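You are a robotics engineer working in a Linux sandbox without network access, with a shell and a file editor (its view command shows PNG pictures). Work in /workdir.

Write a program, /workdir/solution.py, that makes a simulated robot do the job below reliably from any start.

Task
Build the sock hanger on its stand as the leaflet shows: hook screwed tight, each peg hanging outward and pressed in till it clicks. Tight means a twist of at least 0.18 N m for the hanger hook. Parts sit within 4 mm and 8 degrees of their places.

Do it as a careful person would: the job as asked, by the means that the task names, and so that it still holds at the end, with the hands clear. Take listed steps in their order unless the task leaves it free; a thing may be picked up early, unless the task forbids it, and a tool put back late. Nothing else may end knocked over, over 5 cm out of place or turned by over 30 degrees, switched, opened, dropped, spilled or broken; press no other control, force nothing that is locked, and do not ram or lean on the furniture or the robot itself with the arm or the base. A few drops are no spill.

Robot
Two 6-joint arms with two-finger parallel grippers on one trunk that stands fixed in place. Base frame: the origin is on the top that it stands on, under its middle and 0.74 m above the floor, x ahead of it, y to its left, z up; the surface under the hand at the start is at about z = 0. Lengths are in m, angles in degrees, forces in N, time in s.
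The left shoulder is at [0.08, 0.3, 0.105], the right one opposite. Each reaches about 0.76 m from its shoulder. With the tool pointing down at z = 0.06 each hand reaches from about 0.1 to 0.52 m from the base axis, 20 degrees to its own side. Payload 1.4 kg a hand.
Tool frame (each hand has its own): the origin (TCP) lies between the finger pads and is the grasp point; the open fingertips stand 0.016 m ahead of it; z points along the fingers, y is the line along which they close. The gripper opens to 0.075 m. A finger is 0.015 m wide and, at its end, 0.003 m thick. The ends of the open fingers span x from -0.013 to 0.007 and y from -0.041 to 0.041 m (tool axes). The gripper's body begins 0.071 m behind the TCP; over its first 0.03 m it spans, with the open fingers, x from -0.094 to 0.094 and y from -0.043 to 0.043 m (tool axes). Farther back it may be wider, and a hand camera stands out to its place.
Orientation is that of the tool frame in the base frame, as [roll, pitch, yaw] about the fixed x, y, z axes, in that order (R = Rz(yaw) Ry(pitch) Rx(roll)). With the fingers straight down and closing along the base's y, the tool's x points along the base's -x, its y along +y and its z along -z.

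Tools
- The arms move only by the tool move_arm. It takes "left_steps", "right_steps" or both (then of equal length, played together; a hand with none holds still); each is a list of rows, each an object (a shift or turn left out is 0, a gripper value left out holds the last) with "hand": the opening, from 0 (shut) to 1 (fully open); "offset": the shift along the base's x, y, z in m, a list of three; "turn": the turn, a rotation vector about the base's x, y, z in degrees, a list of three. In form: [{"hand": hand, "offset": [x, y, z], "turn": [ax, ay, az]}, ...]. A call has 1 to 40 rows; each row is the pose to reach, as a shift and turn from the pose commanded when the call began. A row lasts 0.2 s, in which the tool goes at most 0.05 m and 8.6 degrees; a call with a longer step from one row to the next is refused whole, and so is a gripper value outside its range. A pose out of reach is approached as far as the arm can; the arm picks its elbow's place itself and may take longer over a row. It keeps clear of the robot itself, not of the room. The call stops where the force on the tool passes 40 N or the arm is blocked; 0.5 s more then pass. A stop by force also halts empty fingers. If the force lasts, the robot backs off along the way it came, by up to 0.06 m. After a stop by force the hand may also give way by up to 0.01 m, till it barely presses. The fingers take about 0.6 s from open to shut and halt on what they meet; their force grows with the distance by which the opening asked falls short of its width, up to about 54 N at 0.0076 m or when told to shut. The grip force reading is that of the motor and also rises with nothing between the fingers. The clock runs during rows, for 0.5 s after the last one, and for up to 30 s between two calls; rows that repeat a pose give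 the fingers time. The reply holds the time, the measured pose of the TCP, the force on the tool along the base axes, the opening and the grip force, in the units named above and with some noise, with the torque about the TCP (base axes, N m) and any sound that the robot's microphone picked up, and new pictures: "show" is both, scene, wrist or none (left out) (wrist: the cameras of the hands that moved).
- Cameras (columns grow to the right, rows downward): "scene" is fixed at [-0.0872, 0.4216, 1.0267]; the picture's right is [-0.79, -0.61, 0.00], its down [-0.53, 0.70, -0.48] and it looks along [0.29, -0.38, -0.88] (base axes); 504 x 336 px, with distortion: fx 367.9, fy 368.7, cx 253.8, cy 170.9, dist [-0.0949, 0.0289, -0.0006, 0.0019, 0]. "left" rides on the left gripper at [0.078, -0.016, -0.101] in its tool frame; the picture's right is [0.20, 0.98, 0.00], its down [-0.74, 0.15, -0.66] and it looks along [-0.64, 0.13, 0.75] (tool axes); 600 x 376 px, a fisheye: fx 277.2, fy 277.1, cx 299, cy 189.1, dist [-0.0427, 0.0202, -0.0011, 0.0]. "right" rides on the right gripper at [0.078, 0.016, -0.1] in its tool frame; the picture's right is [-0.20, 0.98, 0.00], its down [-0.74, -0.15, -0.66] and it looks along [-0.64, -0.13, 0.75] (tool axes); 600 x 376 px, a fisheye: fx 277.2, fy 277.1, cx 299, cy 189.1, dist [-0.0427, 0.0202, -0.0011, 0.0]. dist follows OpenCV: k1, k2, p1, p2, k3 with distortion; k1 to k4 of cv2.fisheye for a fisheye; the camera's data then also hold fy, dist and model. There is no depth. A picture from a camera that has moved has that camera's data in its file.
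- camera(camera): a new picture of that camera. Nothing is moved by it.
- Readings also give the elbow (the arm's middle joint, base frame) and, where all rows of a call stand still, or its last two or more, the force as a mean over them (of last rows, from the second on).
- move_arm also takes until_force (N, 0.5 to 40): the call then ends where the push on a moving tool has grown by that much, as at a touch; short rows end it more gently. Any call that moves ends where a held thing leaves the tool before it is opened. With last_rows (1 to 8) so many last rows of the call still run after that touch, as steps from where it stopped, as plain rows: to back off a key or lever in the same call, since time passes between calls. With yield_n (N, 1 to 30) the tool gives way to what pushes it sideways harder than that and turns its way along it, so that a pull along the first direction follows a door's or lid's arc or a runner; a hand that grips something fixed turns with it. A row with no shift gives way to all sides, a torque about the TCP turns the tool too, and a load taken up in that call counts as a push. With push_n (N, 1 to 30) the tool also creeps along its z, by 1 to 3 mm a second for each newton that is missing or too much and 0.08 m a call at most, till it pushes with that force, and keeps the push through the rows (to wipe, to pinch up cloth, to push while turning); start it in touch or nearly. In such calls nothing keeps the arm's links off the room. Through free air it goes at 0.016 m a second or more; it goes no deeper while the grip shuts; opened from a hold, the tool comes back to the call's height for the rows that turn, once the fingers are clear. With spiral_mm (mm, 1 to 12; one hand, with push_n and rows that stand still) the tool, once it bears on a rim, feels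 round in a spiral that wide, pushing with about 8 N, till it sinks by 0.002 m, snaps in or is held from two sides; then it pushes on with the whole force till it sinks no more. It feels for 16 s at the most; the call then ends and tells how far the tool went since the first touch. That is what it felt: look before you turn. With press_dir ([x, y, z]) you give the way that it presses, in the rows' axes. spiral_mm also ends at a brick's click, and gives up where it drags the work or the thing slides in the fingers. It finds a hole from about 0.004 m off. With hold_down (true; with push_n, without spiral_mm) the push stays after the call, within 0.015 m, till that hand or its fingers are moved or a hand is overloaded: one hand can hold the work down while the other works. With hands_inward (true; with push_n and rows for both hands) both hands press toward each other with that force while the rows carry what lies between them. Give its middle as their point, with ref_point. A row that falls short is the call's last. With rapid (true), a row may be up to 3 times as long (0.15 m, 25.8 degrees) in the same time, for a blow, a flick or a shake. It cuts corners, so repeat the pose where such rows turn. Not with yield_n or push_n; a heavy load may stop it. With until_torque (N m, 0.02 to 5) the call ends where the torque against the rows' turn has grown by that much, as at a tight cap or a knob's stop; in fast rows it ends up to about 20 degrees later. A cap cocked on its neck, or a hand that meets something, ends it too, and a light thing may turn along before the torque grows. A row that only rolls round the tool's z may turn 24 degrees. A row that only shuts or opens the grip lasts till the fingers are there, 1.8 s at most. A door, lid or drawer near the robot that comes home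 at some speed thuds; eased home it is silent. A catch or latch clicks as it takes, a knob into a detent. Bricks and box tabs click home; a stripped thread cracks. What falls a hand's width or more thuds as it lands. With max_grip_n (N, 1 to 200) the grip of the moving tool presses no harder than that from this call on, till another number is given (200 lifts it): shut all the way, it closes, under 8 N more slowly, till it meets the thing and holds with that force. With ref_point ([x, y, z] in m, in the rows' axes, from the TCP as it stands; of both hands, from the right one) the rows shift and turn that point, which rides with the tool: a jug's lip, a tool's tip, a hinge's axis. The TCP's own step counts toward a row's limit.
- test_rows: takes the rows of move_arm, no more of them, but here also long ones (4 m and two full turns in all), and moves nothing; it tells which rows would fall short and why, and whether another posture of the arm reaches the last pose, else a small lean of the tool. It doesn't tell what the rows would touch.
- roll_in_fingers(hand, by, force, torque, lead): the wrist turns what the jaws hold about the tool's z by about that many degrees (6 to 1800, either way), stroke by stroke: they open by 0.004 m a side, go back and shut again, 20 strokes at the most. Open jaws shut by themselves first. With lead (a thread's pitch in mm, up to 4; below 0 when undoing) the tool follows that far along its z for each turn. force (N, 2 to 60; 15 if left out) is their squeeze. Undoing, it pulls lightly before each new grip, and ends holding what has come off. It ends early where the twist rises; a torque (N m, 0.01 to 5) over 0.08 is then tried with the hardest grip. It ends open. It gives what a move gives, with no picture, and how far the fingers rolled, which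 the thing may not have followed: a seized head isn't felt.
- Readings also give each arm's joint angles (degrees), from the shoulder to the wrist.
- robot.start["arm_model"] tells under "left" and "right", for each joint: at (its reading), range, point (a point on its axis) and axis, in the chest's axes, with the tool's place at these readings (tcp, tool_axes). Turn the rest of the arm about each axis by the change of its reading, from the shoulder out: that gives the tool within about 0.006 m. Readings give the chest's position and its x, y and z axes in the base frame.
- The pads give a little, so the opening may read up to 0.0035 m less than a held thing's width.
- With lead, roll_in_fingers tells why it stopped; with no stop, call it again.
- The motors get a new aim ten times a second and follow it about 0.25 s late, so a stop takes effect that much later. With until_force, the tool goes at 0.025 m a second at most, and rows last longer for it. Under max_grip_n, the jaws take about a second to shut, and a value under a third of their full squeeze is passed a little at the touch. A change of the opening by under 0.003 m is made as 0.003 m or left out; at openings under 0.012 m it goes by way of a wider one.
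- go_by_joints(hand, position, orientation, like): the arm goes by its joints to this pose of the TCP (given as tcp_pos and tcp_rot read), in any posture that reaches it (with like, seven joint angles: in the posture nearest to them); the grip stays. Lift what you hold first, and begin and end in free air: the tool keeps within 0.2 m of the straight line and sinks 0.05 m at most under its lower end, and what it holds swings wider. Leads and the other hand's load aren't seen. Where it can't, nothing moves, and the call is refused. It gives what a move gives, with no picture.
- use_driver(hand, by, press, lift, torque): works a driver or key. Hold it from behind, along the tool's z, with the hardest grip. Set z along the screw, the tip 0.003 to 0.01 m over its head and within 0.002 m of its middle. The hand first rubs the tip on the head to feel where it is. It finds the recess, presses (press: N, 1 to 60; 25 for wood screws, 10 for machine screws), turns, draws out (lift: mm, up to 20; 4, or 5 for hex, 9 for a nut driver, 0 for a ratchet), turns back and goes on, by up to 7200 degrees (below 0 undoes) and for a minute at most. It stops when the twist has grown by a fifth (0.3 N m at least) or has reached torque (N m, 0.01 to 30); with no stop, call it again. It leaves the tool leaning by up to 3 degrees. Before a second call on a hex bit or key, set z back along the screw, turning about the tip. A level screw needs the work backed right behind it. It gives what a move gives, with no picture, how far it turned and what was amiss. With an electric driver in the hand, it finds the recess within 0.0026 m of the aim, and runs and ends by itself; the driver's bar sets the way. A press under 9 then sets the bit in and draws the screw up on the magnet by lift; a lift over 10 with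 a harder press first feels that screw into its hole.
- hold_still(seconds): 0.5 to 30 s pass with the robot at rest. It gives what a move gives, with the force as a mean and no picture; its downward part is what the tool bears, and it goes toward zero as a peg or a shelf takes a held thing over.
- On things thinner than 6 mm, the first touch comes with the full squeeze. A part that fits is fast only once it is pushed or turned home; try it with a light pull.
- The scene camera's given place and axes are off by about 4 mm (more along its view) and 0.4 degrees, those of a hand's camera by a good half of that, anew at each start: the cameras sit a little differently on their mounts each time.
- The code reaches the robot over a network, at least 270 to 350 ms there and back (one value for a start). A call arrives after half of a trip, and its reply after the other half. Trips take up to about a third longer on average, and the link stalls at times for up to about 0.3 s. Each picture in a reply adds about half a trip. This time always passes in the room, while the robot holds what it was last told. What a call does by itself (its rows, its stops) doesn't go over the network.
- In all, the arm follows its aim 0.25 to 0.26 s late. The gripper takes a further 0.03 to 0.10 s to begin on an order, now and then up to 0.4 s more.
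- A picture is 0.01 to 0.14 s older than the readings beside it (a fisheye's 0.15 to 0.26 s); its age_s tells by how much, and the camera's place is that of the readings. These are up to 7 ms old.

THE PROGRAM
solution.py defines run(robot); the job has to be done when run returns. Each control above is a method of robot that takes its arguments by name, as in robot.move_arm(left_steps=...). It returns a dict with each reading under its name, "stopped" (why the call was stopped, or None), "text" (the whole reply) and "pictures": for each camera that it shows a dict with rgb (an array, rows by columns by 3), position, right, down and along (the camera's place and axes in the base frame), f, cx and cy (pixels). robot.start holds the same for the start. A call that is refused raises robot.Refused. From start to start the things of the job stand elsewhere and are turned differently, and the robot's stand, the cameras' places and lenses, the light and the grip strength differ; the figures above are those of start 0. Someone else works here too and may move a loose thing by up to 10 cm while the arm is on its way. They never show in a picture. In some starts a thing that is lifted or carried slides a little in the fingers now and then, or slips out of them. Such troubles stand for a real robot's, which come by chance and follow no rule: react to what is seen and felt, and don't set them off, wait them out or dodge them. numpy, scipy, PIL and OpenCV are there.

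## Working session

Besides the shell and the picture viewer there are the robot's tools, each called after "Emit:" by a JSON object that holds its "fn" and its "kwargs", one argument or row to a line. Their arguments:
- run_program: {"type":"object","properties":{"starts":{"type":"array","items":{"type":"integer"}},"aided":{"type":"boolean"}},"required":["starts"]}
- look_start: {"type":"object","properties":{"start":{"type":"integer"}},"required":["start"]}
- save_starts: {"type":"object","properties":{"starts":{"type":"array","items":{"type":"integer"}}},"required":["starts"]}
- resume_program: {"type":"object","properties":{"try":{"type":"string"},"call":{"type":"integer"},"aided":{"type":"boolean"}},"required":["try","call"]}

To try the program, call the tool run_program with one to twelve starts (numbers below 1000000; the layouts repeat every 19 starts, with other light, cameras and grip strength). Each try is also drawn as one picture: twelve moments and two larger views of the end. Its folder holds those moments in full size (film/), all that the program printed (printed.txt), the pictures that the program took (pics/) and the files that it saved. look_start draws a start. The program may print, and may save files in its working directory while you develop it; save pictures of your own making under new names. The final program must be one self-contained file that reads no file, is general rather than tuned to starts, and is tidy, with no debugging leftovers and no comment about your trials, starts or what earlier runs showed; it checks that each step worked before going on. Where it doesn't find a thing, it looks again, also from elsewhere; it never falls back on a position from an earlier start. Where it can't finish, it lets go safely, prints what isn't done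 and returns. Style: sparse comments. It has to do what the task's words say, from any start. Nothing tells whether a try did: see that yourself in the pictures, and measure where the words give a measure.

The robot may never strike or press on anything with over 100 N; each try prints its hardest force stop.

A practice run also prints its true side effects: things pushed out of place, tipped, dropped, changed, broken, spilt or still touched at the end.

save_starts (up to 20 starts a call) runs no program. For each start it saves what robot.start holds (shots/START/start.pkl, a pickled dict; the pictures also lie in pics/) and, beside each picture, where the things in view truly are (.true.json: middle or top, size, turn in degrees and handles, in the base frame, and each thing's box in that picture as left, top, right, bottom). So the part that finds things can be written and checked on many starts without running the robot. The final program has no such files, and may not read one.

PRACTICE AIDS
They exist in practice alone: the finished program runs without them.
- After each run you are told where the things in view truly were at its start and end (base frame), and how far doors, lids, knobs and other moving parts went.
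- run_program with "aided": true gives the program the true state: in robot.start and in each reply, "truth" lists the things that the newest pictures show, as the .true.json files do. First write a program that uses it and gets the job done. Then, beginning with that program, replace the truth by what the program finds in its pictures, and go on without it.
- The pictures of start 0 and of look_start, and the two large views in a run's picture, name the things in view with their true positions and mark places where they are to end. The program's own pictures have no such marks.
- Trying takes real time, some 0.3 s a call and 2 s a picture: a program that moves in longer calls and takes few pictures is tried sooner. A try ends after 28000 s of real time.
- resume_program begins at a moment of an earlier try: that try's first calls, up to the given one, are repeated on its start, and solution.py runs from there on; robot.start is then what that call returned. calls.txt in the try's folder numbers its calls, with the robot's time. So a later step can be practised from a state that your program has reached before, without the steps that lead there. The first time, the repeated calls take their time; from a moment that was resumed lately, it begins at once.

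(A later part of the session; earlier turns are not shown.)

```bash
cd /workdir; cat src/d_fit.py src/e_parts.py src/f_chain.py
```

```text
# ---------------------------------------------------------------- fitting shapes to pictures

RANDOM = np.random.default_rng(1)
UNITS = np.array([MM, MM, MM, DEG, DEG, DEG])


def doubt(*sigma):
    return np.diag((np.array(sigma, float) * UNITS) ** 2)


class Body:
    """Shapes that move as one. T is in the base frame, or in the camera's if held; cov is its doubt at the pivot."""

    def __init__(self, shapes, T, cov=None, held=False, pivot=np.eye(4), weight=1.0):
        self.shapes = [(shapes, np.eye(4))] if isinstance(shapes, Shape) else list(shapes)
        self.T, self.prior, self.cov, self.pivot = T.copy(), T.copy(), cov, pivot
        self.held, self.weight = held, weight
        self.score, self.seen, self.left = 0.0, 0, cov

    def moved(self, d):
        return nudge(self.T @ self.pivot, d) @ inv(self.pivot)

    def off(self):
        return between(self.prior @ self.pivot, self.T @ self.pivot)

    def placed(self, eye):
        T = self.T if self.held else inv(eye.T) @ self.T
        return [(s, T @ L) for s, L in self.shapes]


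def edge_points(view, eye, bodies, blockers=()):
    """For each body and each of its shapes the visible samples: points, directions, pixels, normals, shape."""
    placed = [b.placed(eye) for b in list(bodies) + list(blockers)]
    everything = [p for group in placed for p in group]
    out = []
    for body, group in zip(bodies, placed):
        parts = []
        for (shape, L), here in zip(body.shapes, group):
            i, uv, normal = visible(view, shape, here[1], [p for p in everything if p is not here])
            if len(i):
                parts.append((apply(L, shape.P[i]), shape.along[i] @ L[:3, :3].T, uv, normal, shape))
        out.append(parts)
    return out


def batch_poses(D):
    T = np.tile(np.eye(4), (len(D), 1, 1))
    T[:, :3, :3], T[:, :3, 3] = Rotation.from_rotvec(D[:, 3:]).as_matrix(), D[:, :3]
    return T


def nearness(view, M, P, along, colour, width):
    """For each of the poses M (camera frame), how many of the samples lie on like edges of the picture."""
    Rt = M[:, :3, :3].transpose(0, 2, 1).astype(np.float32)
    X = P.astype(np.float32) @ Rt + M[:, None, :3, 3].astype(np.float32)
    uv = view.project(X)
    t = view.project(X + 1e-3 * along.astype(np.float32) @ Rt) - uv
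    layer = np.rint(np.arctan2(t[..., 0], -t[..., 1]) * 8 / math.pi).astype(int) % 8
    u = np.clip(np.rint(uv[..., 0]), 0, view.w - 1).astype(int)
    v = np.clip(np.rint(uv[..., 1]), 0, view.h - 1).astype(int)
    d = view.edge_distance(colour)[layer * view.h + v, u]
    return np.where(view.free[v, u] > 0, 1 / (1 + (d / width) ** 2), 0.35).sum(1)


def search(view, eye, bodies, free, blockers=(), cov=None, count=250, rounds=9, blur=6.0):
    """Moves one body, or the eye, within its doubt to where the shapes' edges lie on the picture's."""
    cov = free.cov if cov is None else cov
    spread, stiff = np.linalg.cholesky(cov), inv(cov)
    use = [b for b in bodies if b is free or (free is eye and not b.held)]
    rest = [b for b in bodies if b not in use] + list(blockers)
    score = 0.0
    for k in range(rounds):
        if k % 3 == 0:
            found = [(b, p) for b, parts in zip(use, edge_points(view, eye, use, rest)) for p in parts]
            total = sum(len(p[0]) for _, p in found)
            if total < 8:
                return 0.0
            stride = 1 + total // 260
            found = [(b, p[0][::stride], p[1][::stride], p[4].colour) for b, p in found]
        D = RANDOM.standard_normal((count * (3 if k == 0 else 1), 6)) @ spread.T
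        D[0] = 0
        trial = free.T @ free.pivot @ batch_poses(D) @ inv(free.pivot)
        width = blur * (1.3 / blur) ** (k / (rounds - 1))
        gain, n = 0.0, 0
        for body, P, along, colour in found:
            M = inv(trial) @ body.T if free is eye else trial if body.held else inv(eye.T) @ trial
            gain, n = gain + body.weight * nearness(view, M, P, along, colour, width), n + body.weight * len(P)
        away = free.off() + D
        best = np.argsort(0.003 * ((away @ stiff) * away).sum(1) - gain / n)[:max(8, count // 20)]
        free.T, score = trial[best[0]], gain[best[0]] / n
        E = D[best] - D[best[0]]
        spread = np.linalg.cholesky(0.55 * E.T @ E / len(E) + 0.2 * spread @ spread.T + 1e-14 * np.eye(6))
    return score


def refine(view, eye, bodies, blockers=(), reaches=(4, 3, 2)):
    """Least squares on the edges, for the eye and every body that has a doubt. Sets their score, seen and left."""
    free = [b for b in [eye] + list(bodies) if b.cov is not None]
    slot = {id(b): slice(6 * k, 6 * k + 6) for k, b in enumerate(free)}
    stiff = block_diag(*[inv(b.cov) for b in free])
    for reach in reaches:
        groups = []
        for body, parts in zip(bodies, edge_points(view, eye, bodies, blockers)):
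            body.score, body.seen = 0.0, sum(len(p[0]) for p in parts)
            if parts:
                peaks = [view.edge_peaks(p[2], p[3], reach, p[4].colour) for p in parts]
                groups.append([body] + [np.vstack([p[j] for p in parts]) for j in (0, 2, 3)]
                              + [np.vstack([p[j] for p in peaks]) for j in (0, 1)])
        for width in np.geomspace(0.7 * reach, max(0.7, 0.25 * reach), 4):
            H, g = stiff, -stiff @ np.concatenate([b.off() for b in free])
            for body, P, uv0, normal, offset, strength in groups:
                M = body.T if body.held else inv(eye.T) @ body.T
                X = apply(M, P)
                uv = view.project(X)
                r = offset - ((uv - uv0) * normal).sum(1)[:, None]
                w = strength / (1 + (r / width) ** 2) ** 2
                pick = np.argmax(w, axis=1)[:, None]
                r, w, s = (np.take_along_axis(a, pick, 1)[:, 0] for a in (r, w, strength))
                body.score = float(np.mean(np.minimum(1, 2.5 * s) / (1 + (r / 0.9) ** 4)))
                slope = np.stack([((view.project(X + e) - uv) * normal).sum(1) for e in 1e-6 * np.eye(3)], 1) / 1e-6
                J = np.zeros((len(X), len(stiff)))
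                for b, F, sign in ((body, M @ body.pivot, 1), (eye, eye.pivot, -1)):
                    if b.cov is not None and not (b is eye and body.held):
                        local = slope @ F[:3, :3]
                        J[:, slot[id(b)]] = sign * np.c_[local, np.cross(apply(inv(F), X), local)]
                w = w * body.weight * np.minimum(1, (0.16 / norm(X, axis=1)) ** 2)
                H, g = H + J.T @ (J * w[:, None]), g + J.T @ (w * r)
            step = np.linalg.solve(H, g)
            for b in free:
                b.T = b.moved(step[slot[id(b)]])
    cov = inv(H)
    for b in free:
        b.left = cov[slot[id(b)], slot[id(b)]]
    return sum(b.score * b.seen for b in bodies) / max(sum(b.seen for b in bodies), 1)


# ---------------------------------------------------------------- the parts, as measured (mm)

SIDEWAYS = pose(R=rot((math.pi / 2, 0, 0)))
LEAFLET_SLOPE = 0.532


def arm_shape():
    """Origin under the round hole, x toward the head."""
    s = Shape("teal")
    s.prism(rect(-7.5, 82, -5.85, 5.85), 0, 11.6)
    s.prism(rect(82, 99.1, -8.6, 8.6), 0, 14.5)
    s.prism(square(3.5, 90.5), 0, 14.5, edges="tb", hole=True)
    s.prism(circle(2.85, 10), 0, 11.6, edges="tb", hole=True)
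    return s.done()


def hub_shape():
    """Origin under the foot, x toward a pin."""
    s = Shape("blue")
    s.cylinder(14, 0, 14, edges="")
    s.cylinder(44.8, 14, 20, 64)
    s.cylinder(20, 20, 31.8, 40)
    s.cylinder(7.04, 31.8, 48.8, 16)
    s.cylinder(3.9, 48.8, 61, 12, edges="s")
    s.cylinder(3, 61, 62, 12, edges="t")
    for k in range(8):
        s.prism([[24.9, -3], [41.9, -10], [41.9, 10], [24.9, 3]], 20, 31.2, T=flat(0, 0, 0, (k + 0.5) * 45 * DEG))
        s.cylinder(1.3, 20, 28.9, 8, at=(30, 0), T=flat(0, 0, 0, k * 45 * DEG), edges="t")
    return s.done()


def cover_shape():
    s = Shape("blue")
    s.cylinder(44.8, 0, 3.8, 64)
    s.cylinder(13.7, 3.8, 18.3, 32)
    s.prism(circle(7.5, 20), 0, 18.3, edges="t", hole=True)
    return s.done()


def hook_shape():
    """Origin under the cap, the ring in the x-z plane."""
    s = Shape("white")
    s.cylinder(13.05, 0, 13.8, 12)
    s.loft([np.c_[circle(r, 12), np.full(12, z)] for r, z in ((13.05, 13.8), (4, 21))], edges=False)
    ring = [(23.5 * math.cos(a), 0, 62.5 + 23.5 * math.sin(a)) for a in np.linspace(-40, 200, 9) * DEG]
    s.wire(4, [(0, 0, 21), (0, 0, 32)] + ring)
    return s.done()


def peg_shape():
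    """Origin on the pin's axis under the block, x toward the clip."""
    s = Shape("yellow", 1.5)
    s.prism([[-6.9, 0], [12.8, 0], [12.05, 7.2], [-6.9, 7.2]], -5.88, 5.88, T=SIDEWAYS)
    s.prism(square(2.76), -10, 0)
    leg = np.array([[14.9, -18.7], [19.9, -18.7], [14.55, 15.4], [11.15, 15.4]])
    s.prism(leg, -5.83, 5.83, T=SIDEWAYS)
    s.prism(([42, 0] + leg * [-1, 1])[::-1], -5.83, 5.83, T=SIDEWAYS)
    s.prism([[14.1, -52], [27.9, -52], [27.1, -18.7], [14.9, -18.7]], -5.83, 5.83, T=SIDEWAYS)
    return s.done()


def stand_shape():
    s = Shape(None, 3.0)
    s.prism(square(69.9), 0, 12.6)
    s.prism(square(30), 12.6, 83.8)
    s.prism(square(15.7), 0, 83.8, edges="t", hole=True)
    outer, inner = (circle(r, 32, phase=-2.7 * DEG) for r in (94.4, 80.1))
    s.prism(outer, 80, 89.7, smooth=True, solid=False)
    s.prism(inner, 80, 89.7, edges="tb", hole=True)
    for i in range(32):
        s.prism([inner[i - 1], outer[i - 1], outer[i], inner[i]], 80, 89.7, edges="")
    for k in range(4):
        s.prism(rect(30, 82, -8.9, 8.9), 68.2, 79.5, T=flat(0, 0, 0, k * 90 * DEG))
    return s.done()


def rack_shape():
    """Origin under the pin of the first peg, x as the pegs face."""
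    s = Shape(None, 3.0)
    s.prism(rect(4.7, 109.1, -17, 250), 0, 7.7)
    for x in (0, 72):
        s.prism(rect(x + 7.1, x + 34.9, -14.7, 165.1), 7.7, 27.1)
    return s.done()


def leaflet_shape():
    """Origin in the middle of its lower edge, x toward its back."""
    s, lean, front = Shape(None, 8.0), pose(R=rot((0, math.atan(LEAFLET_SLOPE), 0))), (-1, 0, 0)
    s.prism(rect(0, 1, -211, 211), 0, 300, T=lean)
    for y in (-102, 0, 102):
        s.edge((0, y, 15), (0, y, 260), front, front, T=lean, count=16)
    s.edge((0, -195, 140), (0, 195, 140), front, front, T=lean, count=24)
    s.prism([[1, 0], [200, 0], [141, 264]], -211, 211, T=SIDEWAYS, edges="")
    return s.done()


def finger_shape(side):
    """In the tool's axes, with the gripping face at y = 0."""
    s = Shape(None, 1.5)
    s.loft([[(near, side * back, z), (near, side * thick, z), (far, side * thin, z), (far, 0, z)]
            for z, near, far, back, thick, thin in
            ((14.8, 7, -5, 0, 2.7, 2.7), (-12.75, 7, -26.6, 0.66, 7.3, 2.7), (-50, 7, -45, 3.1, 22.8, 7.3))])
    return s.done()


def box_shape(*boxes):
    s = Shape(None, 4.0)
    for x0, x1, y0, y1, z0, z1 in boxes:
        s.prism(rect(x0, x1, y0, y1), z0, z1)
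    return s.done()


ARM, HUB, COVER, HOOK, PEG = arm_shape(), hub_shape(), cover_shape(), hook_shape(), peg_shape()
STAND, RACK, LEAFLET = stand_shape(), rack_shape(), leaflet_shape()
PEGS_IN_RACK = [shift(0.072 * row, 0.05 * k, 0.0602) for row in range(2) for k in range(4)]
HOOK_ON_RACK = shift(0.057, 0.230, 0.008)
FINGERS = {side: finger_shape(side) for side in (1, -1)}
FINGER_BASES = {side: box_shape((-65, 7, *sorted((0, side * 23)), -62, -48), (-90, 7, *sorted((0, side * 23)), -72, -56))
                for side in (1, -1)}
WRIST = box_shape((-92, 7, -45, 45, -100, -62), (-78, -10, -34, 34, -220, -100))
CAMERA = box_shape((-15, 15, -15, 15, -26, 2))
CAMERA_ROD = box_shape((-15, 85, -22, 22, -128, -108))
LINK = box_shape((-40, 300, -38, 38, -38, 38))
ROOM = box_shape((-30, 30, -30, 30, 0, 140))
POST = box_shape((-50, 50, -50, 50, 0, 150), (-40, 40, -105, 105, 0, 8))
MAST = box_shape((-45, 45, -45, 45, 0, 60), (-35, 35, -35, 35, 60, 600))


# ---------------------------------------------------------------- an arm's joints

# The robot refuses poses in which these balls meet: link, place on it, radius (mm).
BALLS = np.array([
    (0, 0, 0, 29, 45), (0, -3, 0, 65, 46), (1, -3, 0, 9, 57), (1, 25, 0, 6, 56), (1, 71, 0, 13, 51), (1, 111, 0, 6, 43),
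    (1, 170, 0, 0, 44), (1, 215, 0, 0, 44), (1, 260, 0, 0, 56), (2, 26, 0, 56, 81), (2, 115, 0, 43, 44), (2, 168, 0, 26, 42),
    (2, 198, 0, 0, 43), (2, 257, 0, -10, 56), (3, 76, 0, 59, 41), (3, 69, 0, 8, 37), (4, -40, 0, -145, 32),
    (4, -75, 58, -57, 11), (4, -75, -58, -57, 11), (4, 0, 55, -56, 9), (4, 0, -55, -56, 9), (4, 89, 19, -108, 10),
    (4, 40, 3, -117, 8), (4, 2, 38, 8, 6), (4, 2, -38, 8, 6), (4, 0, 0, 8, 8)], float)


def apart(A, B):
    return float((cdist(A[:, :3], B[:, :3]) - A[:, 3:] - B[:, 3]).min())


def angle_about(axis, a, b):
    return math.atan2(axis @ np.cross(a, b), a @ b - (a @ axis) * (b @ axis))


class Chain:
    """A turning base, three pitch joints and two crossing wrist joints."""

    def __init__(self, model, chest):
        self.use = use = [i for i, (lo, hi) in enumerate(model["range"]) if hi > lo]
        self.at = np.array(model["at"])[use] * DEG
        self.lo, self.hi = np.array(model["range"])[use].T * DEG
        self.point = np.array(model["point"])[use] + chest
        self.axis = np.array(model["axis"])[use]
        self.axis /= norm(self.axis, axis=1)[:, None]
        self.home = pose(np.array(model["tcp"]) + chest, square_up(np.array(model["tool_axes"]).T))
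        self.wrist = self.point[5] + self.axis[5] * (self.axis[5] @ (self.point[4] - self.point[5]))
        self.base = self.point[0]
        bend = angle_about(self.axis[1], *np.diff(self.point[1:4], axis=0))
        self.lo[2] = max(self.lo[2], self.at[2] - bend + 16 * DEG)

    def frames(self, q):
        """The tool's pose, and each joint's place and axis."""
        M, points, axes = np.eye(4), [], []
        for p, a, turn in zip(self.point, self.axis, q - self.at):
            points.append(apply(M, p))
            axes.append(M[:3, :3] @ a)
            R = rot(a * turn)
            M = M @ pose(p - R @ p, R)
        return M @ self.home, np.array(points), np.array(axes)

    def tool(self, q):
        return self.frames(q)[0]

    def wrist_at(self, T):
        return apply(T @ inv(self.home), self.wrist)

    def solve(self, T):
        """Joint angles for a pose, within their ranges or not; None if it is too far away."""
        p, a, n = self.point, self.axis, self.axis[1]
        M = T @ inv(self.home)
        first = angle_about(a[0], self.wrist - p[0], apply(M, self.wrist) - p[0])
        back = rot(-a[0] * first)
        R, wrist = back @ M[:3, :3], p[0] + back @ (apply(M, self.wrist) - p[0])
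        roll = R @ a[5]
        pitch = angle_about(n, a[5], roll)
        P = rot(n * pitch)
        fifth = angle_about(a[4], a[5], P.T @ roll)
        sixth = angle_about(a[5], a[4], (P @ rot(a[4] * fifth)).T @ R @ a[4])
        upper, fore, span = p[2] - p[1], p[3] - p[2], wrist + P @ (p[3] - self.wrist) - p[1]
        bend = (span @ span - upper @ upper - fore @ fore) / (2 * norm(upper) * norm(fore))
        if not -0.99 < bend < 1.15:
            return None
        now = angle_about(n, upper, fore)
        third = math.copysign(math.acos(min(bend, 0.99)), now) - now
        second = angle_about(n, upper + rot(n * third) @ fore, span)
        q = self.at + [first, second, third, pitch - second - third, fifth, sixth]
        middle = (self.lo + self.hi) / 2
        return middle + wrap(q - middle)

    def links(self, q):
        """Frames of the base, the upper arm, the forearm, the wrist and the tool."""
        T, points, axes = self.frames(q)
        joints, frames = [*points[1:4], self.wrist_at(T)], []
        for start, x in [(self.base * (1, 1, 0), np.cross(axes[1], UP))] + [(a, b - a) for a, b in zip(joints, joints[1:])]:
            frames.append(pose(start, np.array([x / norm(x), axes[1], np.cross(x / norm(x), axes[1])]).T))
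        return np.array(frames + [T])

    def balls(self, q):
        F, local = self.links(q)[BALLS[:, 0].astype(int)], BALLS[:, 1:4] * (MM, -MM * np.sign(self.base[1]), MM)
        return np.c_[np.einsum("nij,nj->ni", F[:, :3, :3], local) + F[:, :3, 3], BALLS[:, 4] * MM]

    def room(self, q):
        """How far the joints are from the ends of their ranges, or from folding the gripper against the arm."""
        if q is None:
            return -math.pi
        room = float(min((q - self.lo).min(), (self.hi - q).min()))
        if room > -12 * DEG and q[2] > 115 * DEG:
            balls = self.balls(q)
            room = min(room, (apart(balls[:7], balls[16:]) - 0.001) * DEG / 0.0015)
        return room
```

```bash
cd /workdir; cat src/g_hand.py src/h_kinds.py
```

```text
# ---------------------------------------------------------------- a hand: where it truly is, and moving it

STROKE = 0.075
STIFFNESS = np.array([80.0, 80.0, 80.0, 10.0, 10.0, 10.0])  # N m per radian
TIP = np.array([0.0, 0.0, 0.015])
TRIM = np.array([3, 3, 4, 0.8, 0.8, 0.8]) * UNITS
BASE, JOINT, TOOL, SAG, LASH, LOCAL = (slice(6 * k, 6 * k + 6) for k in range(6))
LOCAL_DOUBT = doubt(0.7, 0.7, 0.7, 0.25, 0.25, 0.25)


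class Trouble(Exception):
    """A step went wrong in a way that trying again may mend."""


class Lost(Trouble):
    """A part is not where it was thought to be."""

    def __init__(self, thing, why):
        super().__init__(f"the {thing.kind.name} {why}")
        self.thing = thing


class Hand:
    """The readings are some millimetres and degrees off; a Kalman filter learns that error from the pictures."""

    def __init__(self, robot, name):
        self.robot, self.name = robot, name
        self.chain = Chain(robot.start["arm_model"][name], np.array(robot.start["chest position"]))
        self.error = np.zeros(36)
        self.cov = block_diag(doubt(8, 8, 5, 1.5, 1.5, 1.5), np.eye(6) * (1.5 * DEG) ** 2, doubt(3, 3, 3, 1, 1, 1),
                              np.diag(np.array([0.01, 0.15, 0.2, 0.7, 0.7, 0.7]) * DEG) ** 2,
                              np.eye(6) * (0.2 * DEG) ** 2, LOCAL_DOUBT)
        self.lash, self.trim, self.read, self.thing, self.snaps = np.zeros(6), np.zeros(6), None, None, 0
        self.note(robot.start)
        self.sent, self.asked, self.drift = self.read.copy(), self.opening, 0.5
        self.mount = inv(self.read) @ View(robot.start["pictures"][name]).T
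        self.mount_cov = doubt(2, 2, 3, 0.2, 0.2, 0.2)

    def note(self, reply):
        def get(key):
            return np.array(reply[f"{self.name}_{key}"], float)

        read = pose(get("tcp_pos"), Rotation.from_euler("xyz", get("tcp_rot"), degrees=True).as_matrix())
        q = get("joint angles")[self.chain.use] * DEG
        if self.read is not None:
            self.lash = np.clip(self.lash + (q - self.q) / (0.3 * DEG), -1, 1)
            step = between(self.read, read)
            keep = math.exp(-norm(step[:3]) / 0.15 - norm(step[3:]) / 0.7)
            self.error[LOCAL] *= keep
            self.cov[LOCAL] *= keep
            self.cov[:, LOCAL] *= keep
            self.cov[LOCAL, LOCAL] += (1 - keep ** 2) * LOCAL_DOUBT
        self.read, self.q, self.opening = read, q, float(get("grip_width"))
        self.force, self.torque = get("force"), get("torque")
        self.snaps += any("heard" in line and ("snap" in line or "click" in line) for line in reply["text"].splitlines())

    def corrected(self, read, q, lash=0.0):
        T, points, axes = self.chain.frames(q)
        weights = np.array([[0, 0.65, 0.65, 0, 0, 0], [0, 0, 0.5, 0.5, 0, 0], [0, 0, 0, 0, 0.7, 0.7]]) * 9.8
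        load = np.zeros(6)
        for w, last in zip(weights, (1, 2, 5)):
            arm = w @ points - w.sum() * points[:last + 1]
            load[:last + 1] += axes[:last + 1, 1] * arm[:, 0] - axes[:last + 1, 0] * arm[:, 1]
        e = self.error
        bent = self.chain.tool(q + e[JOINT] + e[SAG] * load + e[LASH] * lash)
        base = nudge(pose(self.chain.base), e[BASE]) @ pose(-self.chain.base)
        return nudge(base @ bent @ inv(T) @ read, e[TOOL] + e[LOCAL]), points, axes, load

    @property
    def T(self):
        return self.corrected(self.read, self.q, self.lash)[0]

    def reach(self, T, rounds=4):
        """The reading and the joint angles at which the tool truly is at T; None, None if too far."""
        read = T
        for _ in range(rounds):
            q = self.chain.solve(read)
            if q is None:
                return None, None
            read = T @ inv(self.corrected(read, q, self.lash if rounds > 2 else 0.0)[0]) @ read
        return read, self.chain.solve(read)

    def room(self, T):
        rough = self.chain.room(self.chain.solve(T))
        return rough if not -12 * DEG < rough < 24 * DEG else self.chain.room(self.reach(T, 1)[1])

    def eye(self):
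        """The camera as a body to fit, with the doubt that the filter has about it."""
        T, points, axes, load = self.corrected(self.read, self.q, self.lash)
        back = block_diag(T[:3, :3].T, T[:3, :3].T)
        J = back @ np.vstack([np.cross(axes, T[:3, 3] - points).T, axes.T])
        base = np.block([[np.eye(3), np.cross(np.eye(3), T[:3, 3] - self.chain.base).T], [np.zeros((3, 3)), np.eye(3)]])
        self.slope = np.hstack([back @ base, J, np.eye(6), J * load, J * self.lash, np.eye(6)])
        cov = self.slope @ self.cov @ self.slope.T + doubt(0.1, 0.1, 0.1, 0.04, 0.04, 0.04)
        return Body([], T @ self.mount, cov, pivot=inv(self.mount))

    def learn(self, eye):
        gain = self.cov @ self.slope.T @ inv(eye.cov)
        self.error = self.error + gain @ eye.off()
        self.cov = self.cov - gain @ (eye.cov - eye.left) @ gain.T

    def fingers(self, opening):
        return [(shapes[side], shift(0, side * opening / 2, 0)) for shapes in (FINGERS, FINGER_BASES) for side in (1, -1)]

    def shapes(self, T, opening):
        own = self.fingers(opening) + [(WRIST, np.eye(4)), (CAMERA_ROD, np.eye(4)), (CAMERA, self.mount)]
        return [(s, T @ L) for s, L in own]

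    def posture(self, T=None):
        q = None if T is None else self.reach(T, 1)[1]
        return self.q if q is None else q

    def links(self, T=None):
        arm = [(LINK, F) for F in self.chain.links(self.posture(T))[1:3]]
        return self.shapes(self.T if T is None else T, self.opening) + arm

    def balls(self, T=None):
        return self.chain.balls(self.posture(T))

    def width(self):
        return max(self.opening, self.thing.grasp.width) if self.thing else self.opening

    def view(self, reply):
        view = View(reply["pictures"][self.name])
        own = self.fingers(self.width()) + [(WRIST, np.eye(4))]
        view.free[view.cover([(s, inv(self.mount) @ L) for s, L in own], 3)] = 0
        return view

    def find_fingers(self, reply):
        """Learns the camera's place on the gripper from the empty fingers in a picture."""
        view = View(reply["pictures"][self.name])
        view.free[280:] = 0
        eye = Body([], self.mount, self.mount_cov)
        fingers = [Body(self.fingers(self.opening)[:2], np.eye(4), weight=0.3)]
        search(view, eye, fingers, eye, count=150, blur=4)
        if refine(view, eye, fingers, reaches=(3, 2)) > 0.4:
            self.error[TOOL] += between(eye.T @ inv(self.mount), np.eye(4))
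            self.mount, self.mount_cov = eye.T, eye.left + doubt(0.2, 0.2, 0.3, 0.01, 0.01, 0.01)

    def rows(self, poses, opening=None):
        rows = []
        for T in poses:
            row = {"offset": (T[:3, 3] - self.sent[:3, 3]).tolist(),
                   "turn": (rotvec(T[:3, :3] @ self.sent[:3, :3].T) / DEG).tolist()}
            rows.append(row if opening is None else dict(row, hand=min(1.0, max(0.0, opening / STROKE))))
        return rows

    def send(self, poses, opening=None, picture=False, **options):
        """Commands poses (as readings). Returns the reply; after a stop the command is taken to be the reading."""
        poses = list(poses) + [poses[-1]] * (2 if picture else 0)
        for k in range(0, len(poses), 40):
            part, last = poses[k:k + 40], k + 40 >= len(poses)
            shown = {"show": "wrist"} if picture and last else {}
            try:
                reply = self.robot.move_arm(**{f"{self.name}_steps": self.rows(part, opening)}, **shown, **options)
            except self.robot.Refused as refusal:
                raise Trouble(f"a move was refused: {refusal}") from None
            self.note(reply)
            self.asked = self.asked if opening is None else opening
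            self.sent = part[-1]
            if "out of reach" in reply["text"] and not reply["stopped"]:
                reply = dict(reply, stopped="it can't go that way")
            if reply["stopped"]:
                self.sent, self.trim, self.drift = self.read.copy(), np.zeros(6), 1.0
                break
        if self.thing and self.asked == 0 and self.opening < 0.4 * self.thing.grasp.width:
            raise Lost(self.let_go(), "slipped out of the fingers")
        return reply

    def take(self, thing, grasp, T):
        thing.T, thing.taken, thing.hand, thing.grasp, thing.slot, self.thing = T, T, self, grasp, None, thing

    def let_go(self):
        thing = self.thing
        thing.T, thing.hand, self.thing = self.T @ thing.T, None, None
        return thing

    def steps(self, goal, step=0.03, turn=7 * DEG, start=None):
        start = self.sent if start is None else start
        d = between(start, goal)
        n = int(max(norm(d[:3]) / step, norm(d[3:]) / turn)) + 1
        return [blend(start, goal, (k + 1) / n) for k in range(n)]

    def command(self, T):
        """What to command for a true pose, allowing for how the arm has lately fallen short."""
        read, q = self.reach(T)
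        if self.chain.room(q) < -0.5 * DEG:
            raise Trouble("a place is out of reach")
        return pose(read[:3, 3] + self.trim[:3], rot(self.trim[3:]) @ read[:3, :3])

    def go(self, T, step=0.02, touching=False, **options):
        """Straight to a true pose."""
        self.trim *= math.exp(-norm(self.miss(T)) / 0.05)
        reply = self.send(self.steps(self.command(T), step), **options)
        if not touching and not reply["stopped"]:
            short = np.r_[-self.miss(T), rotvec(T[:3, :3] @ self.T[:3, :3].T)]
            self.trim = np.clip(self.trim + 0.7 * short, -TRIM, TRIM)
        return reply

    def wiggle(self, T, radius, point, twist=0.0, turns=3, **options):
        """Circles round a pose, first wider and then closer again, turning to and fro about a point of the tool."""
        poses, centre, start = [], pose(apply(T, point)), self.command(T) @ inv(T)
        for s in np.arange(1, 6 * turns + 1) / (6 * turns):
            size, a = math.sin(math.pi * s ** 1.5) ** 0.7 if s < 1 else 0.0, 2 * math.pi * turns * s
            move = flat(size * radius * math.cos(a), size * radius * math.sin(a), 0, size * twist * math.sin(1.5 * a))
            poses.append(start @ centre @ move @ inv(centre) @ T)
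        return self.send(self.steps(poses[0]) + poses[1:], **options)

    def sweep(self, T, centre, angle, **options):
        """From a pose round an upright axis."""
        n = int(abs(angle) / (8.3 * DEG)) + 1
        poses = [self.sent]
        for k in range(1, n + 1):
            poses += self.steps(self.command(swung(T, centre, angle * k / n)), turn=8.5 * DEG, start=poses[-1])
        return self.send(poses, **options)

    def loaded(self, q, force):
        """The joint angles to aim at for the soft joints to push straight down with the fingertips."""
        T, points, axes = self.chain.frames(q)
        return q - force * np.cross(axes, apply(T, TIP) - points)[:, 2] / STIFFNESS

    def bear(self, T, force):
        """From a touch at T, pushes down harder step by step till something snaps in or gives way.
        Tells whether it came to the full force."""
        snaps, lead = self.snaps, np.zeros(3)
        for load in np.linspace(0, force, round(force / 4) + 1):
            read = self.command(pose(lead) @ T)
            q = self.chain.solve(read)
            if q is None or self.chain.room(self.loaded(q, load)) < 0:
                return False
            goal = self.chain.tool(self.loaded(q, load)) @ inv(self.chain.tool(q)) @ read
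            stopped = self.send(self.steps(goal, 0.006, 2 * DEG))["stopped"]
            miss = self.miss(T, TIP)
            if stopped or self.snaps > snaps or norm(miss / (5, 5, 9)) > MM:
                return False
            lead = np.r_[lead[:2] - 0.6 * miss[:2], miss[2]]
        return True

    def relax(self):
        self.send(self.steps(self.read, 0.02, 4 * DEG))

    def miss(self, T, point=(0, 0, 0)):
        return apply(self.T, point) - apply(T, point)

    def settle(self, T, within, point=(0, 0, 0), tries=5):
        """Goes on correcting till a point that rides with the tool is within so many millimetres."""
        for _ in range(tries):
            if norm(self.miss(T, point) / within) < MM and norm(between(self.T, T)[3:]) < 0.9 * DEG:
                return
            self.go(T)
        if norm(self.miss(T, point)) > 0.007 or norm(between(self.T, T)[3:]) > 5 * DEG:
            raise Trouble(f"the {self.name} hand does not get to its place")

    def grip(self, opening, **options):
        return self.send([self.sent] * 2, opening, **options)


# ---------------------------------------------------------------- kinds of part, and ways to hold them

class Grasp:
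    """The tool's pose in a part's frame, from where the fingertips end (mm) and how the tool points (degrees).
    A rough grasp, from the given rest, only serves to carry the part to where it can be taken better."""

    def __init__(self, tip, heading, tilt, width, cost=0.0, spare=7, frame=np.eye(4), rest=None):
        R = aim(heading * DEG, tilt * DEG)
        low = (6 if tilt >= 0 else -6) * R[2, 0]
        self.T = frame @ pose((np.array(tip) - R @ (1, 0, 15.5) - low * UP) * MM, R)
        self.width, self.open, self.cost = width * MM, (width + 2 * spare) * MM, cost
        self.name, self.rest, self.rough = (tuple(tip), heading, tilt), rest, rest is not None


class Kind:
    """hover: how far over its grasp a hand stops to look; lift: how far the part first goes straight up;
    entry: how far over its place it may first catch; tip: the point of it that has to find the way in;
    proud: how far over its place it rests until it is screwed or pressed home; held: its doubt in the fingers;
    sides: on which it may come to lie when it falls, each with a point, a direction and a width to pinch it by."""

    def __init__(self, name, shape, count, hover, lift, entry, tip, grasps, period=2 * math.pi, proud=0.0,
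                 held=doubt(1.5, 0.5, 1.5, 0.6, 3, 0.8), sides=()):
        self.name, self.shape, self.count, self.period, self.proud, self.held = name, shape, count, period, proud, held
        self.hover, self.lift, self.entry, self.tip = hover, lift, entry, np.array(tip)
        self.rests = [pose((0, 0, -shape.box[0][2]))] + [shape.resting(side[0]) for side in sides]
        for rest, (_, point, across, width) in zip(self.rests[1:], sides):
            (x, y, z), (a, b, _) = apply(rest, np.array(point) * MM), rest[:3, :3] @ across
            frame = inv(rest) @ flat(x, y, max(0.0035, z - 0.007), math.atan2(-a, b))
            grasps = grasps + [Grasp((0, 0, 0), heading, tilt, width, 3 + lean_cost(tilt, 10), 7, frame, rest)
                               for heading in (0, 180) for tilt in (-15, 0, 15, 30)]
        self.grasps = sorted(grasps, key=lambda g: g.cost)

    def nearest_rest(self, T):
        return max(self.rests, key=lambda rest: rest[2, :3] @ T[2, :3])

    def rested(self, T, rest=None):
        """The nearest pose in which the part rests on the table."""
        rest = self.nearest_rest(T) if rest is None else rest
        turned = flat(0, 0, 0, yaw_of(T @ inv(rest))) @ rest
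        return shift(*(apply(T, self.shape.middle) - apply(turned, self.shape.middle))[:2], 0) @ turned


def lean_cost(tilt, best):
    return abs(tilt - best) / 20 + max(0, -tilt) / 20


def hook_grasp(quarter, tilt, deep=8):
    """By the ring's faces for an even quarter, by its rim for an odd one."""
    x, y = rot(UP * quarter * math.pi / 2)[:2, 0] * deep
    z, width = ((68, 8), (55, 54.5))[quarter % 2]
    return Grasp((x, y, z), 90 * quarter, tilt, width, lean_cost(tilt, 40) + (8 - deep) / 3, 10.2)


ARMS = Kind("arm", ARM, 8, 0.04, 0.022, 0.0112, (0.003, 0, 0), [
    Grasp((x, 0, 2), heading, tilt, 11.7, lean_cost(tilt, 20) + abs(x - 38) / 15 + heading / 400)
    for x in (38, 26, 52, 12, 64) for heading in (0, 180) for tilt in range(-20, 46, 10) if x < 60 or heading or tilt >= 0] + [
    Grasp((0, 0, -2.5), heading, tilt, 13, 2 + abs(roll) / 6 + lean_cost(tilt, 10) + abs(x - 45) / 30, 6,
          pose((x * MM, 0, 0.0058 + abs(roll) * 4e-5), rot((roll * DEG, 0, 0))), np.eye(4))
    for x in (45, 68, 20) for heading in (0, 180) for tilt in (-10, 5, 20, 35) for roll in (-24, -16, -8, 8, 16, 24)],
    sides=[((0, side, 0), (45, 0, 5.8), UP, 11.6) for side in (1, -1)] + [(UP, (45, 0, 5.8), (0, 1, 0), 11.7)])
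HUBS = Kind("hub", HUB, 1, 0.05, 0.025, 0.0138, (0, 0, 0), [
    Grasp((0, 0, 33.5), heading, tilt, 14.1, lean_cost(tilt, 25), 10)
    for heading in range(0, 360, 15) for tilt in range(5, 46, 10)], 45 * DEG)
COVERS = Kind("cover", COVER, 1, 0.04, 0.025, 0.030, (0, 0, 0), [
    Grasp((0, 0, 5.5), heading, tilt, 27.4, lean_cost(tilt, 25), 10)
    for heading in range(0, 360, 15) for tilt in range(5, 46, 10)], 0.0)
HOOKS = Kind("hook", HOOK, 1, 0.045, 0.02, 0.012, (0, 0, 0), [
    hook_grasp(quarter, tilt) for quarter in range(4) for tilt in range(20, 56, 5)] + [
    hook_grasp(quarter, tilt, 3) for quarter in (1, 3) for tilt in (45, 55, 65)], proud=0.0082,
    sides=[((0, side, 0), (0, 0, 8), (1, 0, 0), 25.5) for side in (1, -1)])
PEGS = Kind("peg", PEG, 8, 0.035, 0.026, 0.013, (0, 0, -0.011), [
    Grasp((x, 0, 1.5), heading, tilt, 11.7, x / 25 + lean_cost(tilt, 25), 6)
    for x in (3, 17) for heading in (0, 180) for tilt in range(-25, 76, 10)] + [
    Grasp((0, 0, 0), heading, tilt, 19.7, 1 + lean / 7 + lean_cost(tilt, 25), 6, pose((0.021, 0, z), rot((0, -lean * DEG, 0))))
    for lean, z in ((0, 0.0085), (7, 0.0095)) for heading in (90, 270) for tilt in range(-25, 76, 10)],
    proud=0.0035, held=doubt(0.6, 0.25, 0.6, 0.3, 1.0, 0.3),
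    sides=[(down, (21, 0, -20), (0, 1, 0), 11.7) for down in ((-1, 0, -0.6), (1, 0, 0))]
    + [((0, side, 0), (21, 0, -30), (1, 0, 0), 13) for side in (1, -1)])
KINDS = (HUBS, ARMS, COVERS, HOOKS, PEGS)
```

```bash
cd /workdir; cat src/i_world.py src/j_plan.py
```

```text
# ---------------------------------------------------------------- what stands where

ON_TABLE = doubt(8, 8, 0.15, 0.1, 0.1, 10)
ASKEW = doubt(4, 4, 4, 7, 7, 7)


def on_table(spots):
    return (spots[:, 0] > 0.0) & (spots[:, 0] < 0.75) & (np.abs(spots[:, 1]) < 0.8)


class Thing:
    """A part or a fixture. While it is held, T is its pose in the tool's frame; racked is its pose in the rack's;
    others are further poses that it may be in."""

    def __init__(self, shape, T, kind=None, cov=None):
        self.shape, self.T, self.kind, self.cov = shape, T, kind, cov
        self.racked = self.taken = self.grasp = self.hand = self.slot = None
        self.fast = self.borne = self.askew = False
        self.sure, self.tried, self.others = 0.0, [], []

    @property
    def built(self):
        return self.slot is not None

    def middle(self):
        return apply(self.T, self.shape.middle)

    def hold(self):
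        """Its grasp as it really is."""
        grasp = copy.copy(self.grasp)
        grasp.T = inv(self.T)
        return grasp

    def body(self, cov):
        """For fitting; the doubt is along upright axes through its middle."""
        return Body(self.shape, self.T, cov, pivot=inv(self.T) @ flat(*self.middle(), yaw_of(self.T)))


class World:
    def __init__(self, hands):
        self.hands, self.things, self.lost = hands, [], []
        self.stand = self.leaflet = self.rack = None
        self.sides = np.array([-0.42, 0.42])

    def other(self, hand):
        return self.hands[hand is self.hands[0]]

    def of(self, kind, built=None):
        return [t for t in self.things if t.kind is kind and built in (None, t.built)]

    def fixtures(self):
        return [t for t in (self.stand, self.leaflet, self.rack) if t]

    def standing(self, but=()):
        return [t for t in self.fixtures() + self.things if t.hand is None and t not in but]

    def blockers(self, but=()):
        return [Body(t.shape, t.T) for t in self.standing(but)]

    def mask_robot(self, view, camera, hands):
        view.free[view.cover([(s, inv(camera) @ T) for h in hands for s, T in h.links()], 1)] = 0

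    def find_sides(self, view):
        """How far the table is seen to go to the right and to the left; a wall may stand there."""
        x, y = np.mgrid[0.0:0.7:0.01, -1.0:1.0:0.005]
        uv = view.project(apply(inv(view.T), np.stack([x, y, 0 * x], -1)))
        r, g, b = np.log(view.sample(view.soft, uv) + 6).transpose(2, 0, 1)
        free = view.is_free(uv)
        middle = free & (np.abs(y) < 0.3) & (x < 0.45)
        wood = free & (np.abs(r - b - np.median((r - b)[middle])) < 0.15) & (np.abs(r - g - np.median((r - g)[middle])) < 0.07)
        table = y[0][wood.sum(0) >= np.maximum(5, 0.35 * free.sum(0))]
        if len(table):
            self.sides = np.array([min(self.sides[0], table.min()), max(self.sides[1], table.max())])

    def scan(self, view, eye, shape, places, yaws, cov, tries=4):
        """The best fit of something that stands on the table at one of many places."""
        use = np.flatnonzero(shape.N1[:, 2] + shape.N2[:, 2] > (0.3 if shape is STAND else -2))
        use = use[::1 + len(use) // 90]
        M, found = inv(eye.T) @ batch_poses(np.c_[places, np.zeros((len(places), 4))]), []
        for yaw in yaws:
            R = rot(UP * yaw)
            gain = nearness(view, M, shape.P[use] @ R.T, shape.along[use] @ R.T, None, 2.0)
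            for _ in range(tries):
                k = np.argmax(gain)
                found.append((gain[k], flat(*places[k], 0, yaw)))
                gain[norm(places - places[k], axis=1) < 0.02] = 0
        bodies = [Body(shape, T, cov) for _, T in sorted(found, key=lambda f: -f[0])[:2 * tries]]
        body = max(bodies, key=lambda b: search(view, eye, [b], b, self.blockers(), count=60, rounds=5, blur=3))
        body.prior = body.T.copy()
        refine(view, eye, [body], self.blockers())
        return body

    def find_fixtures(self, view, eye):
        def grid(x0, x1, y0, y1, step):
            return np.mgrid[x0:x1:step, y0:y1:step].reshape(2, -1).T

        if not self.stand:
            body = self.scan(view, eye, STAND, grid(0.2, 0.62, -0.45, 0.5, 0.007), np.array([0, 30, -30]) * DEG,
                             doubt(6, 6, 0.1, 0.01, 0.01, 12))
            if body.score < 0.55:
                return
            self.stand = Thing(STAND, flat(*body.T[:2, 3], 0, wrap(yaw_of(body.T), 90 * DEG)))
        x, y = self.stand.T[:2, 3]
        if not self.leaflet:
            body = self.scan(view, eye, LEAFLET, grid(x + 0.08, x + 0.3, y - 0.25, y + 0.25, 0.005),
                             np.arange(-15, 16, 2) * DEG, doubt(4, 4, 0.1, 0.01, 0.01, 1.5))
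            if body.score < 0.4:
                return
            self.leaflet = Thing(LEAFLET, flat(*body.T[:2, 3], 0, yaw_of(body.T)), cov=doubt(3, 3, 0.1, 0.1, 0.1, 0.7))
        if not self.rack:
            self.find_rack(view, eye)

    def unexplained(self, view, eye, colour, but=()):
        """The pixels of a colour that nothing known accounts for."""
        known = [(t.shape, t.T) for t in self.standing(but) if t.shape.colour == colour or t is self.leaflet]
        known += [(t.shape, t.hand.T @ t.T) for t in self.things if t.hand]
        return (view.colour(colour) > 0.5) & (view.free > 0) & ~view.cover([(s, inv(eye.T) @ T) for s, T in known], 2)

    def find_rack(self, view, eye):
        v, u = np.nonzero(self.unexplained(view, eye, "yellow"))
        spots = view.on_level(eye.T, np.c_[u, v], 0.055)[:, :2] if len(u) else np.zeros((0, 2))
        spots = spots[on_table(spots)]
        if len(spots) < 60:
            return
        shapes = [(RACK, np.eye(4)), (HOOK, HOOK_ON_RACK)] + [(PEG, L) for L in PEGS_IN_RACK]
        middle, cov = shift(0.05, 0.075, 0), doubt(20, 30, 0.1, 0.01, 0.01, 7)
        bodies = [Body(shapes, flat(*np.median(spots, 0), 0, yaw) @ inv(middle), cov, pivot=middle)
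                  for yaw in np.arange(0, 360, 15) * DEG]
        bodies = sorted(bodies, key=lambda b: -search(view, eye, [b], b, count=80, rounds=3, blur=3))[:4]
        for body in bodies:
            body.prior = body.T.copy()
            search(view, eye, [body], body, cov=doubt(6, 25, 0.1, 0.01, 0.01, 3), blur=3)
        body = max(bodies, key=lambda b: refine(view, eye, [b]))
        if body.score > 0.35:
            self.rack = Thing(RACK, flat(*body.T[:2, 3], 0, yaw_of(body.T)), cov=doubt(4, 4, 0.1, 0.1, 0.1, 1))
            for shape, L in shapes[1:]:
                self.things.append(Thing(shape, self.rack.T @ L, PEGS if shape is PEG else HOOKS))
                self.things[-1].racked, self.things[-1].sure = L, 0.8

    def judge(self, view, eye, body, blob, blockers):
        """How well a fitted body explains a patch of colour and the edges in it, and how much of it shows."""
        whole = view.cover(body.placed(eye))
        own = whole & (view.free > 0) & (blob | ~view.cover([p for b in blockers for p in b.placed(eye)], 2))
        drawn = np.ones(blob.shape, np.uint8)
        for part in edge_points(view, eye, [body], blockers)[0]:
            u, v = np.rint(part[2]).astype(int).T
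            drawn[v, u] = 0
        near = cv2.distanceTransform(drawn, cv2.DIST_L2, 3)
        edges = view.edge_pixels() & (cv2.dilate(blob.astype(np.uint8), np.ones((3, 3))) > 0) & (view.free > 0)
        explained = np.mean(near[edges] < 3) if edges.any() else 0.0
        match = (body.score * explained * (own & blob).sum() / max(1, (own | blob).sum())) ** (1 / 3)
        return match, (own & blob).sum() / max(1, whole.sum())

    def identify(self, view, eye, blob, kinds, but=()):
        """The part that fits a patch of colour best, resting on the table or lying askew near where one was lost."""
        v, u = np.nonzero(blob)
        blockers, best, solid = self.blockers(but), (0.0, None), Obstacles((t.shape, t.T) for t in self.fixtures())
        for kind in kinds:
            trials = []
            for rest in kind.rests:
                middle = apply(rest, kind.shape.middle)
                spots = view.on_level(eye.T, np.c_[u, v], middle[2])[:, :2]
                centre = spots.mean(0)
                pixel = norm(np.r_[centre, 0] - eye.T[:3, 3]) / view.f[0]
                if not on_table(centre[None])[0] or not 0.3 < norm(spots - centre, axis=1).max() / kind.shape.radius < 2.2:
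                    continue
                for yaw in np.arange(0, kind.period + 1e-6 if rest is kind.rests[0] else 7, 15 * DEG)[:24]:
                    thing = Thing(kind.shape, flat(*centre, 0, yaw) @ shift(-middle[0], -middle[1], 0) @ rest, kind)
                    body = thing.body(ON_TABLE)
                    trials.append((search(view, eye, [body], body, count=40, rounds=3, blur=max(2.0, 0.004 / pixel)), thing, body))
            trials = sorted(trials, key=lambda t: -t[0])[:5]
            for old in self.lost if view.fisheye else ():
                if old.kind is kind and view.cover([(kind.shape, inv(eye.T) @ old.T)], 8)[blob].any():
                    for _ in range(4):
                        thing = Thing(kind.shape, old.T, kind)
                        body, thing.askew = thing.body(ASKEW), True
                        trials.append((search(view, eye, [body], body, blockers, blur=8), thing, body))
            for _, thing, body in trials:
                body.prior = body.T.copy()
                search(view, eye, [body], body, blockers, 0.15 * body.cov, count=60, rounds=5, blur=3)
                refine(view, eye, [body], blockers, reaches=(3, 2))
                match, shown = self.judge(view, eye, body, blob, blockers)
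                if thing.askew:
                    match -= 0.03 + max(0.0, -0.003 - lowest([(kind.shape, body.T)])) / 0.01
                elif view.fisheye and solid.gap([(kind.shape, body.T)], 0.001, -0.003) < -0.003:
                    match -= 0.2
                if match > best[0]:
                    thing.T, thing.sure = body.T, match * min(1.0, shown + 0.15)
                    thing.others = [swung(thing.T, thing.middle(), math.pi)] if kind is ARMS else []
                    best = match, thing
        return best[1] if best[0] > 0.6 else None

    def discover(self, view, eye):
        """Adds the parts that show in a picture and are missing or only guessed at so far."""
        still = Body([], eye.T)
        for colour in ("blue", "teal", "yellow"):
            kinds = [k for k in KINDS if k.shape.colour == colour and sum(t.sure > 0.7 for t in self.of(k)) < k.count]
            guessed = [t for t in self.things if t.kind in kinds and t.sure <= 0.7]
            n, labels, stats, _ = cv2.connectedComponentsWithStats(self.unexplained(view, still, colour, guessed).astype(np.uint8))
            for k in sorted(range(1, n), key=lambda k: -stats[k, 4])[:12]:
                thing = self.identify(view, still, labels == k, kinds, guessed) if stats[k, 4] >= 25 else None
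                if thing:
                    self.add(thing)

    def add(self, thing):
        same = [t for t in self.things if t.shape.colour == thing.shape.colour and t.hand is None
                and (Obstacles([(t.shape, t.T)]).gap([(thing.shape, thing.T)]) < 0 or norm(t.middle() - thing.middle()) < 0.02)]
        if all(t.sure < thing.sure and not t.built for t in same):
            self.things = [t for t in self.things if t not in same] + [thing]
            if len(self.of(thing.kind)) > thing.kind.count:
                self.things.remove(min(self.of(thing.kind, False), key=lambda t: t.sure))

    def lose(self, thing):
        self.things.remove(thing)
        self.lost = self.lost[-3:] + [thing]

    def missing(self):
        return [kind for kind in KINDS if len(self.of(kind)) < kind.count]

    def complete(self):
        return all(sum(t.sure > 0.7 for t in self.of(k)) == k.count for k in KINDS)


# ---------------------------------------------------------------- planning

def parking(world, hand, azimuth=65):
    """The tool's pose with the arm folded up, high and pointing to its own side as far as the wall allows."""
    for way in np.arange(azimuth, -40, -5) * DEG * np.sign(hand.chain.base[1]):
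        T = pose(hand.chain.base * [1, 1, 0] + rot(UP * way) @ (0.2, 0, 0.3), aim(way, 47 * DEG))
        if Obstacles([], world.sides).gap(hand.shapes(T, STROKE), 0.05) > 0.045:
            break
    return T


def obstacles(world, hand=None, but=(), parked=False):
    """All that stands about; for a hand also the other arm, as it is or as it will be parked."""
    placed = [(t.shape, t.T) for t in world.standing(but)] + [(MAST, np.eye(4))]
    placed += [(POST, pose((*h.chain.base[:2], 0))) for h in world.hands]
    if world.leaflet and world.leaflet not in but:
        placed.append((LEAFLET, world.leaflet.T @ shift(-0.007, 0, 0)))
    if hand is None:
        return Obstacles(placed, world.sides + [0.01, -0.01])
    other = world.other(hand)
    T = parking(world, other) if parked else None
    return Obstacles(placed + other.links(T), world.sides + [0.01, -0.01], other.balls(T))


def strain(hand, T, opening, around, rise, caution=1.0):
    """The cost of working at T and of rising straight from it; None if the arm can't or the hand would touch."""
    room = hand.room(T)
    if room < 4 * DEG * caution:
        return None
    room = min(room, hand.room(raised(T, rise)))
    shapes = hand.shapes(T, opening)
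    if room < 2 * DEG * caution or lowest(shapes[2:]) < 0.005 + 0.003 * caution or lowest(shapes[:2]) < -0.004 + 0.002 * caution:
        return None
    gap = 0.012
    for dz in (0, rise / 2, rise):
        shapes = hand.shapes(raised(T, dz), opening)
        gap = min(around.gap(shapes[2:], gap + 0.003, 0.005) - 0.003, around.gap(shapes[:2], gap - 0.005, -0.002) + 0.005)
        if gap < 0.004 + 0.0016 * caution:
            return None
    if apart(hand.balls(T), around.balls) < 0.01 + 0.01 * caution:
        return None
    return 1.5 * max(0, 1 - room / (12 * DEG)) + 2 * (1 - gap / 0.012)


def lifted(hand, q, dz):
    """Joint angles that hold the tool higher, leaning it outward as far as that takes."""
    T, _, axes = hand.chain.frames(q)
    for lean in range(0, 61, 10):
        up = hand.chain.solve(pose(T[:3, 3] + dz * UP, rot(-axes[1] * lean * DEG) @ T[:3, :3]))
        if hand.chain.room(up) > 2 * DEG:
            return up
    return None


def route(hand, goal, around, opening, margin, wary):
    """Joint angles to pass through from where the hand is to the goal, keeping clear of everything; or None."""
    def where(q):
        return hand.corrected(hand.chain.tool(q), q)[0]

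    def clearance(T, need):
        shapes = hand.shapes(T, opening) + ([(hand.thing.shape, T @ hand.thing.T)] if hand.thing else [])
        return min(lowest(shapes), around.gap(shapes, need + 0.001, need - 0.001))

    def size(d):
        return norm(d * [0.4, 0.4, 0.35, 0.2, 0.2, 0.12], axis=-1)

    def passable(q):
        own = hand.chain.balls(q)
        if apart(own, around.balls) < berth or apart(own[:7], own[16:]) < fold or around.off_walls(own[8:17, 1]) < 0.04:
            return False
        T = where(q)
        need = min([margin] + [gap - 0.002 + 500 * margin ** 2 * norm(T[:3, 3] - E[:3, 3]) for E, gap in ends])
        return clearance(T, need) >= need

    def free(a, b):
        n = int(size(b - a) / 0.015) + 2
        return all(passable(a + (b - a) * k / n) for k in sorted(range(1, n), key=lambda k: -(k & -k)))

    nodes = [np.clip(hand.q, hand.chain.lo, hand.chain.hi), goal]
    ends, own = [], [hand.chain.balls(q) for q in nodes]
    berth = min([margin + wary + 0.01] + [apart(b, around.balls) - 0.003 for b in own])
    fold = min([margin + wary] + [apart(b[:7], b[16:]) - 0.002 for b in own])
    for T in map(where, nodes):
        shapes = hand.shapes(T, opening) + ([(hand.thing.shape, T @ hand.thing.T)] if hand.thing else [])
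        ends.append((T, min(lowest(shapes), around.gap(shapes, margin, -1))))
    checked = {}
    for batch in range(5):
        if batch == 0:
            more = [lifted(hand, nodes[0] + s * (goal - nodes[0]), dz) for s in (0, 0.5, 1) for dz in (0.03, 0.07, 0.12, 0.18)]
        else:
            more = [lifted(hand, nodes[0] + RANDOM.choice([0, 1, RANDOM.random()]) * (goal - nodes[0])
                           + RANDOM.standard_normal(6) * RANDOM.uniform(3, 15) * DEG, RANDOM.uniform(0, 0.16)) for _ in range(20)]
        nodes += [q for q in more if q is not None and passable(q)]
        Q = np.array(nodes)
        cost = size(Q[:, None] - Q[None]) + 0.01
        for (i, j), ok in checked.items():
            cost[i, j] = cost[j, i] = cost[i, j] * ok
        for _ in range(60):
            length, before = dijkstra(cost, indices=0, return_predecessors=True)
            if np.isinf(length[1]):
                break
            path = [1]
            while path[-1]:
                path.append(before[path[-1]])
            for i, j in (sorted(pair) for pair in zip(path, path[1:])):
                if (i, j) not in checked:
                    checked[i, j] = free(nodes[i], nodes[j])
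                if not checked[i, j]:
                    cost[i, j] = cost[j, i] = 0
                    break
            else:
                return [nodes[i] for i in path[::-1]]
    return None
```

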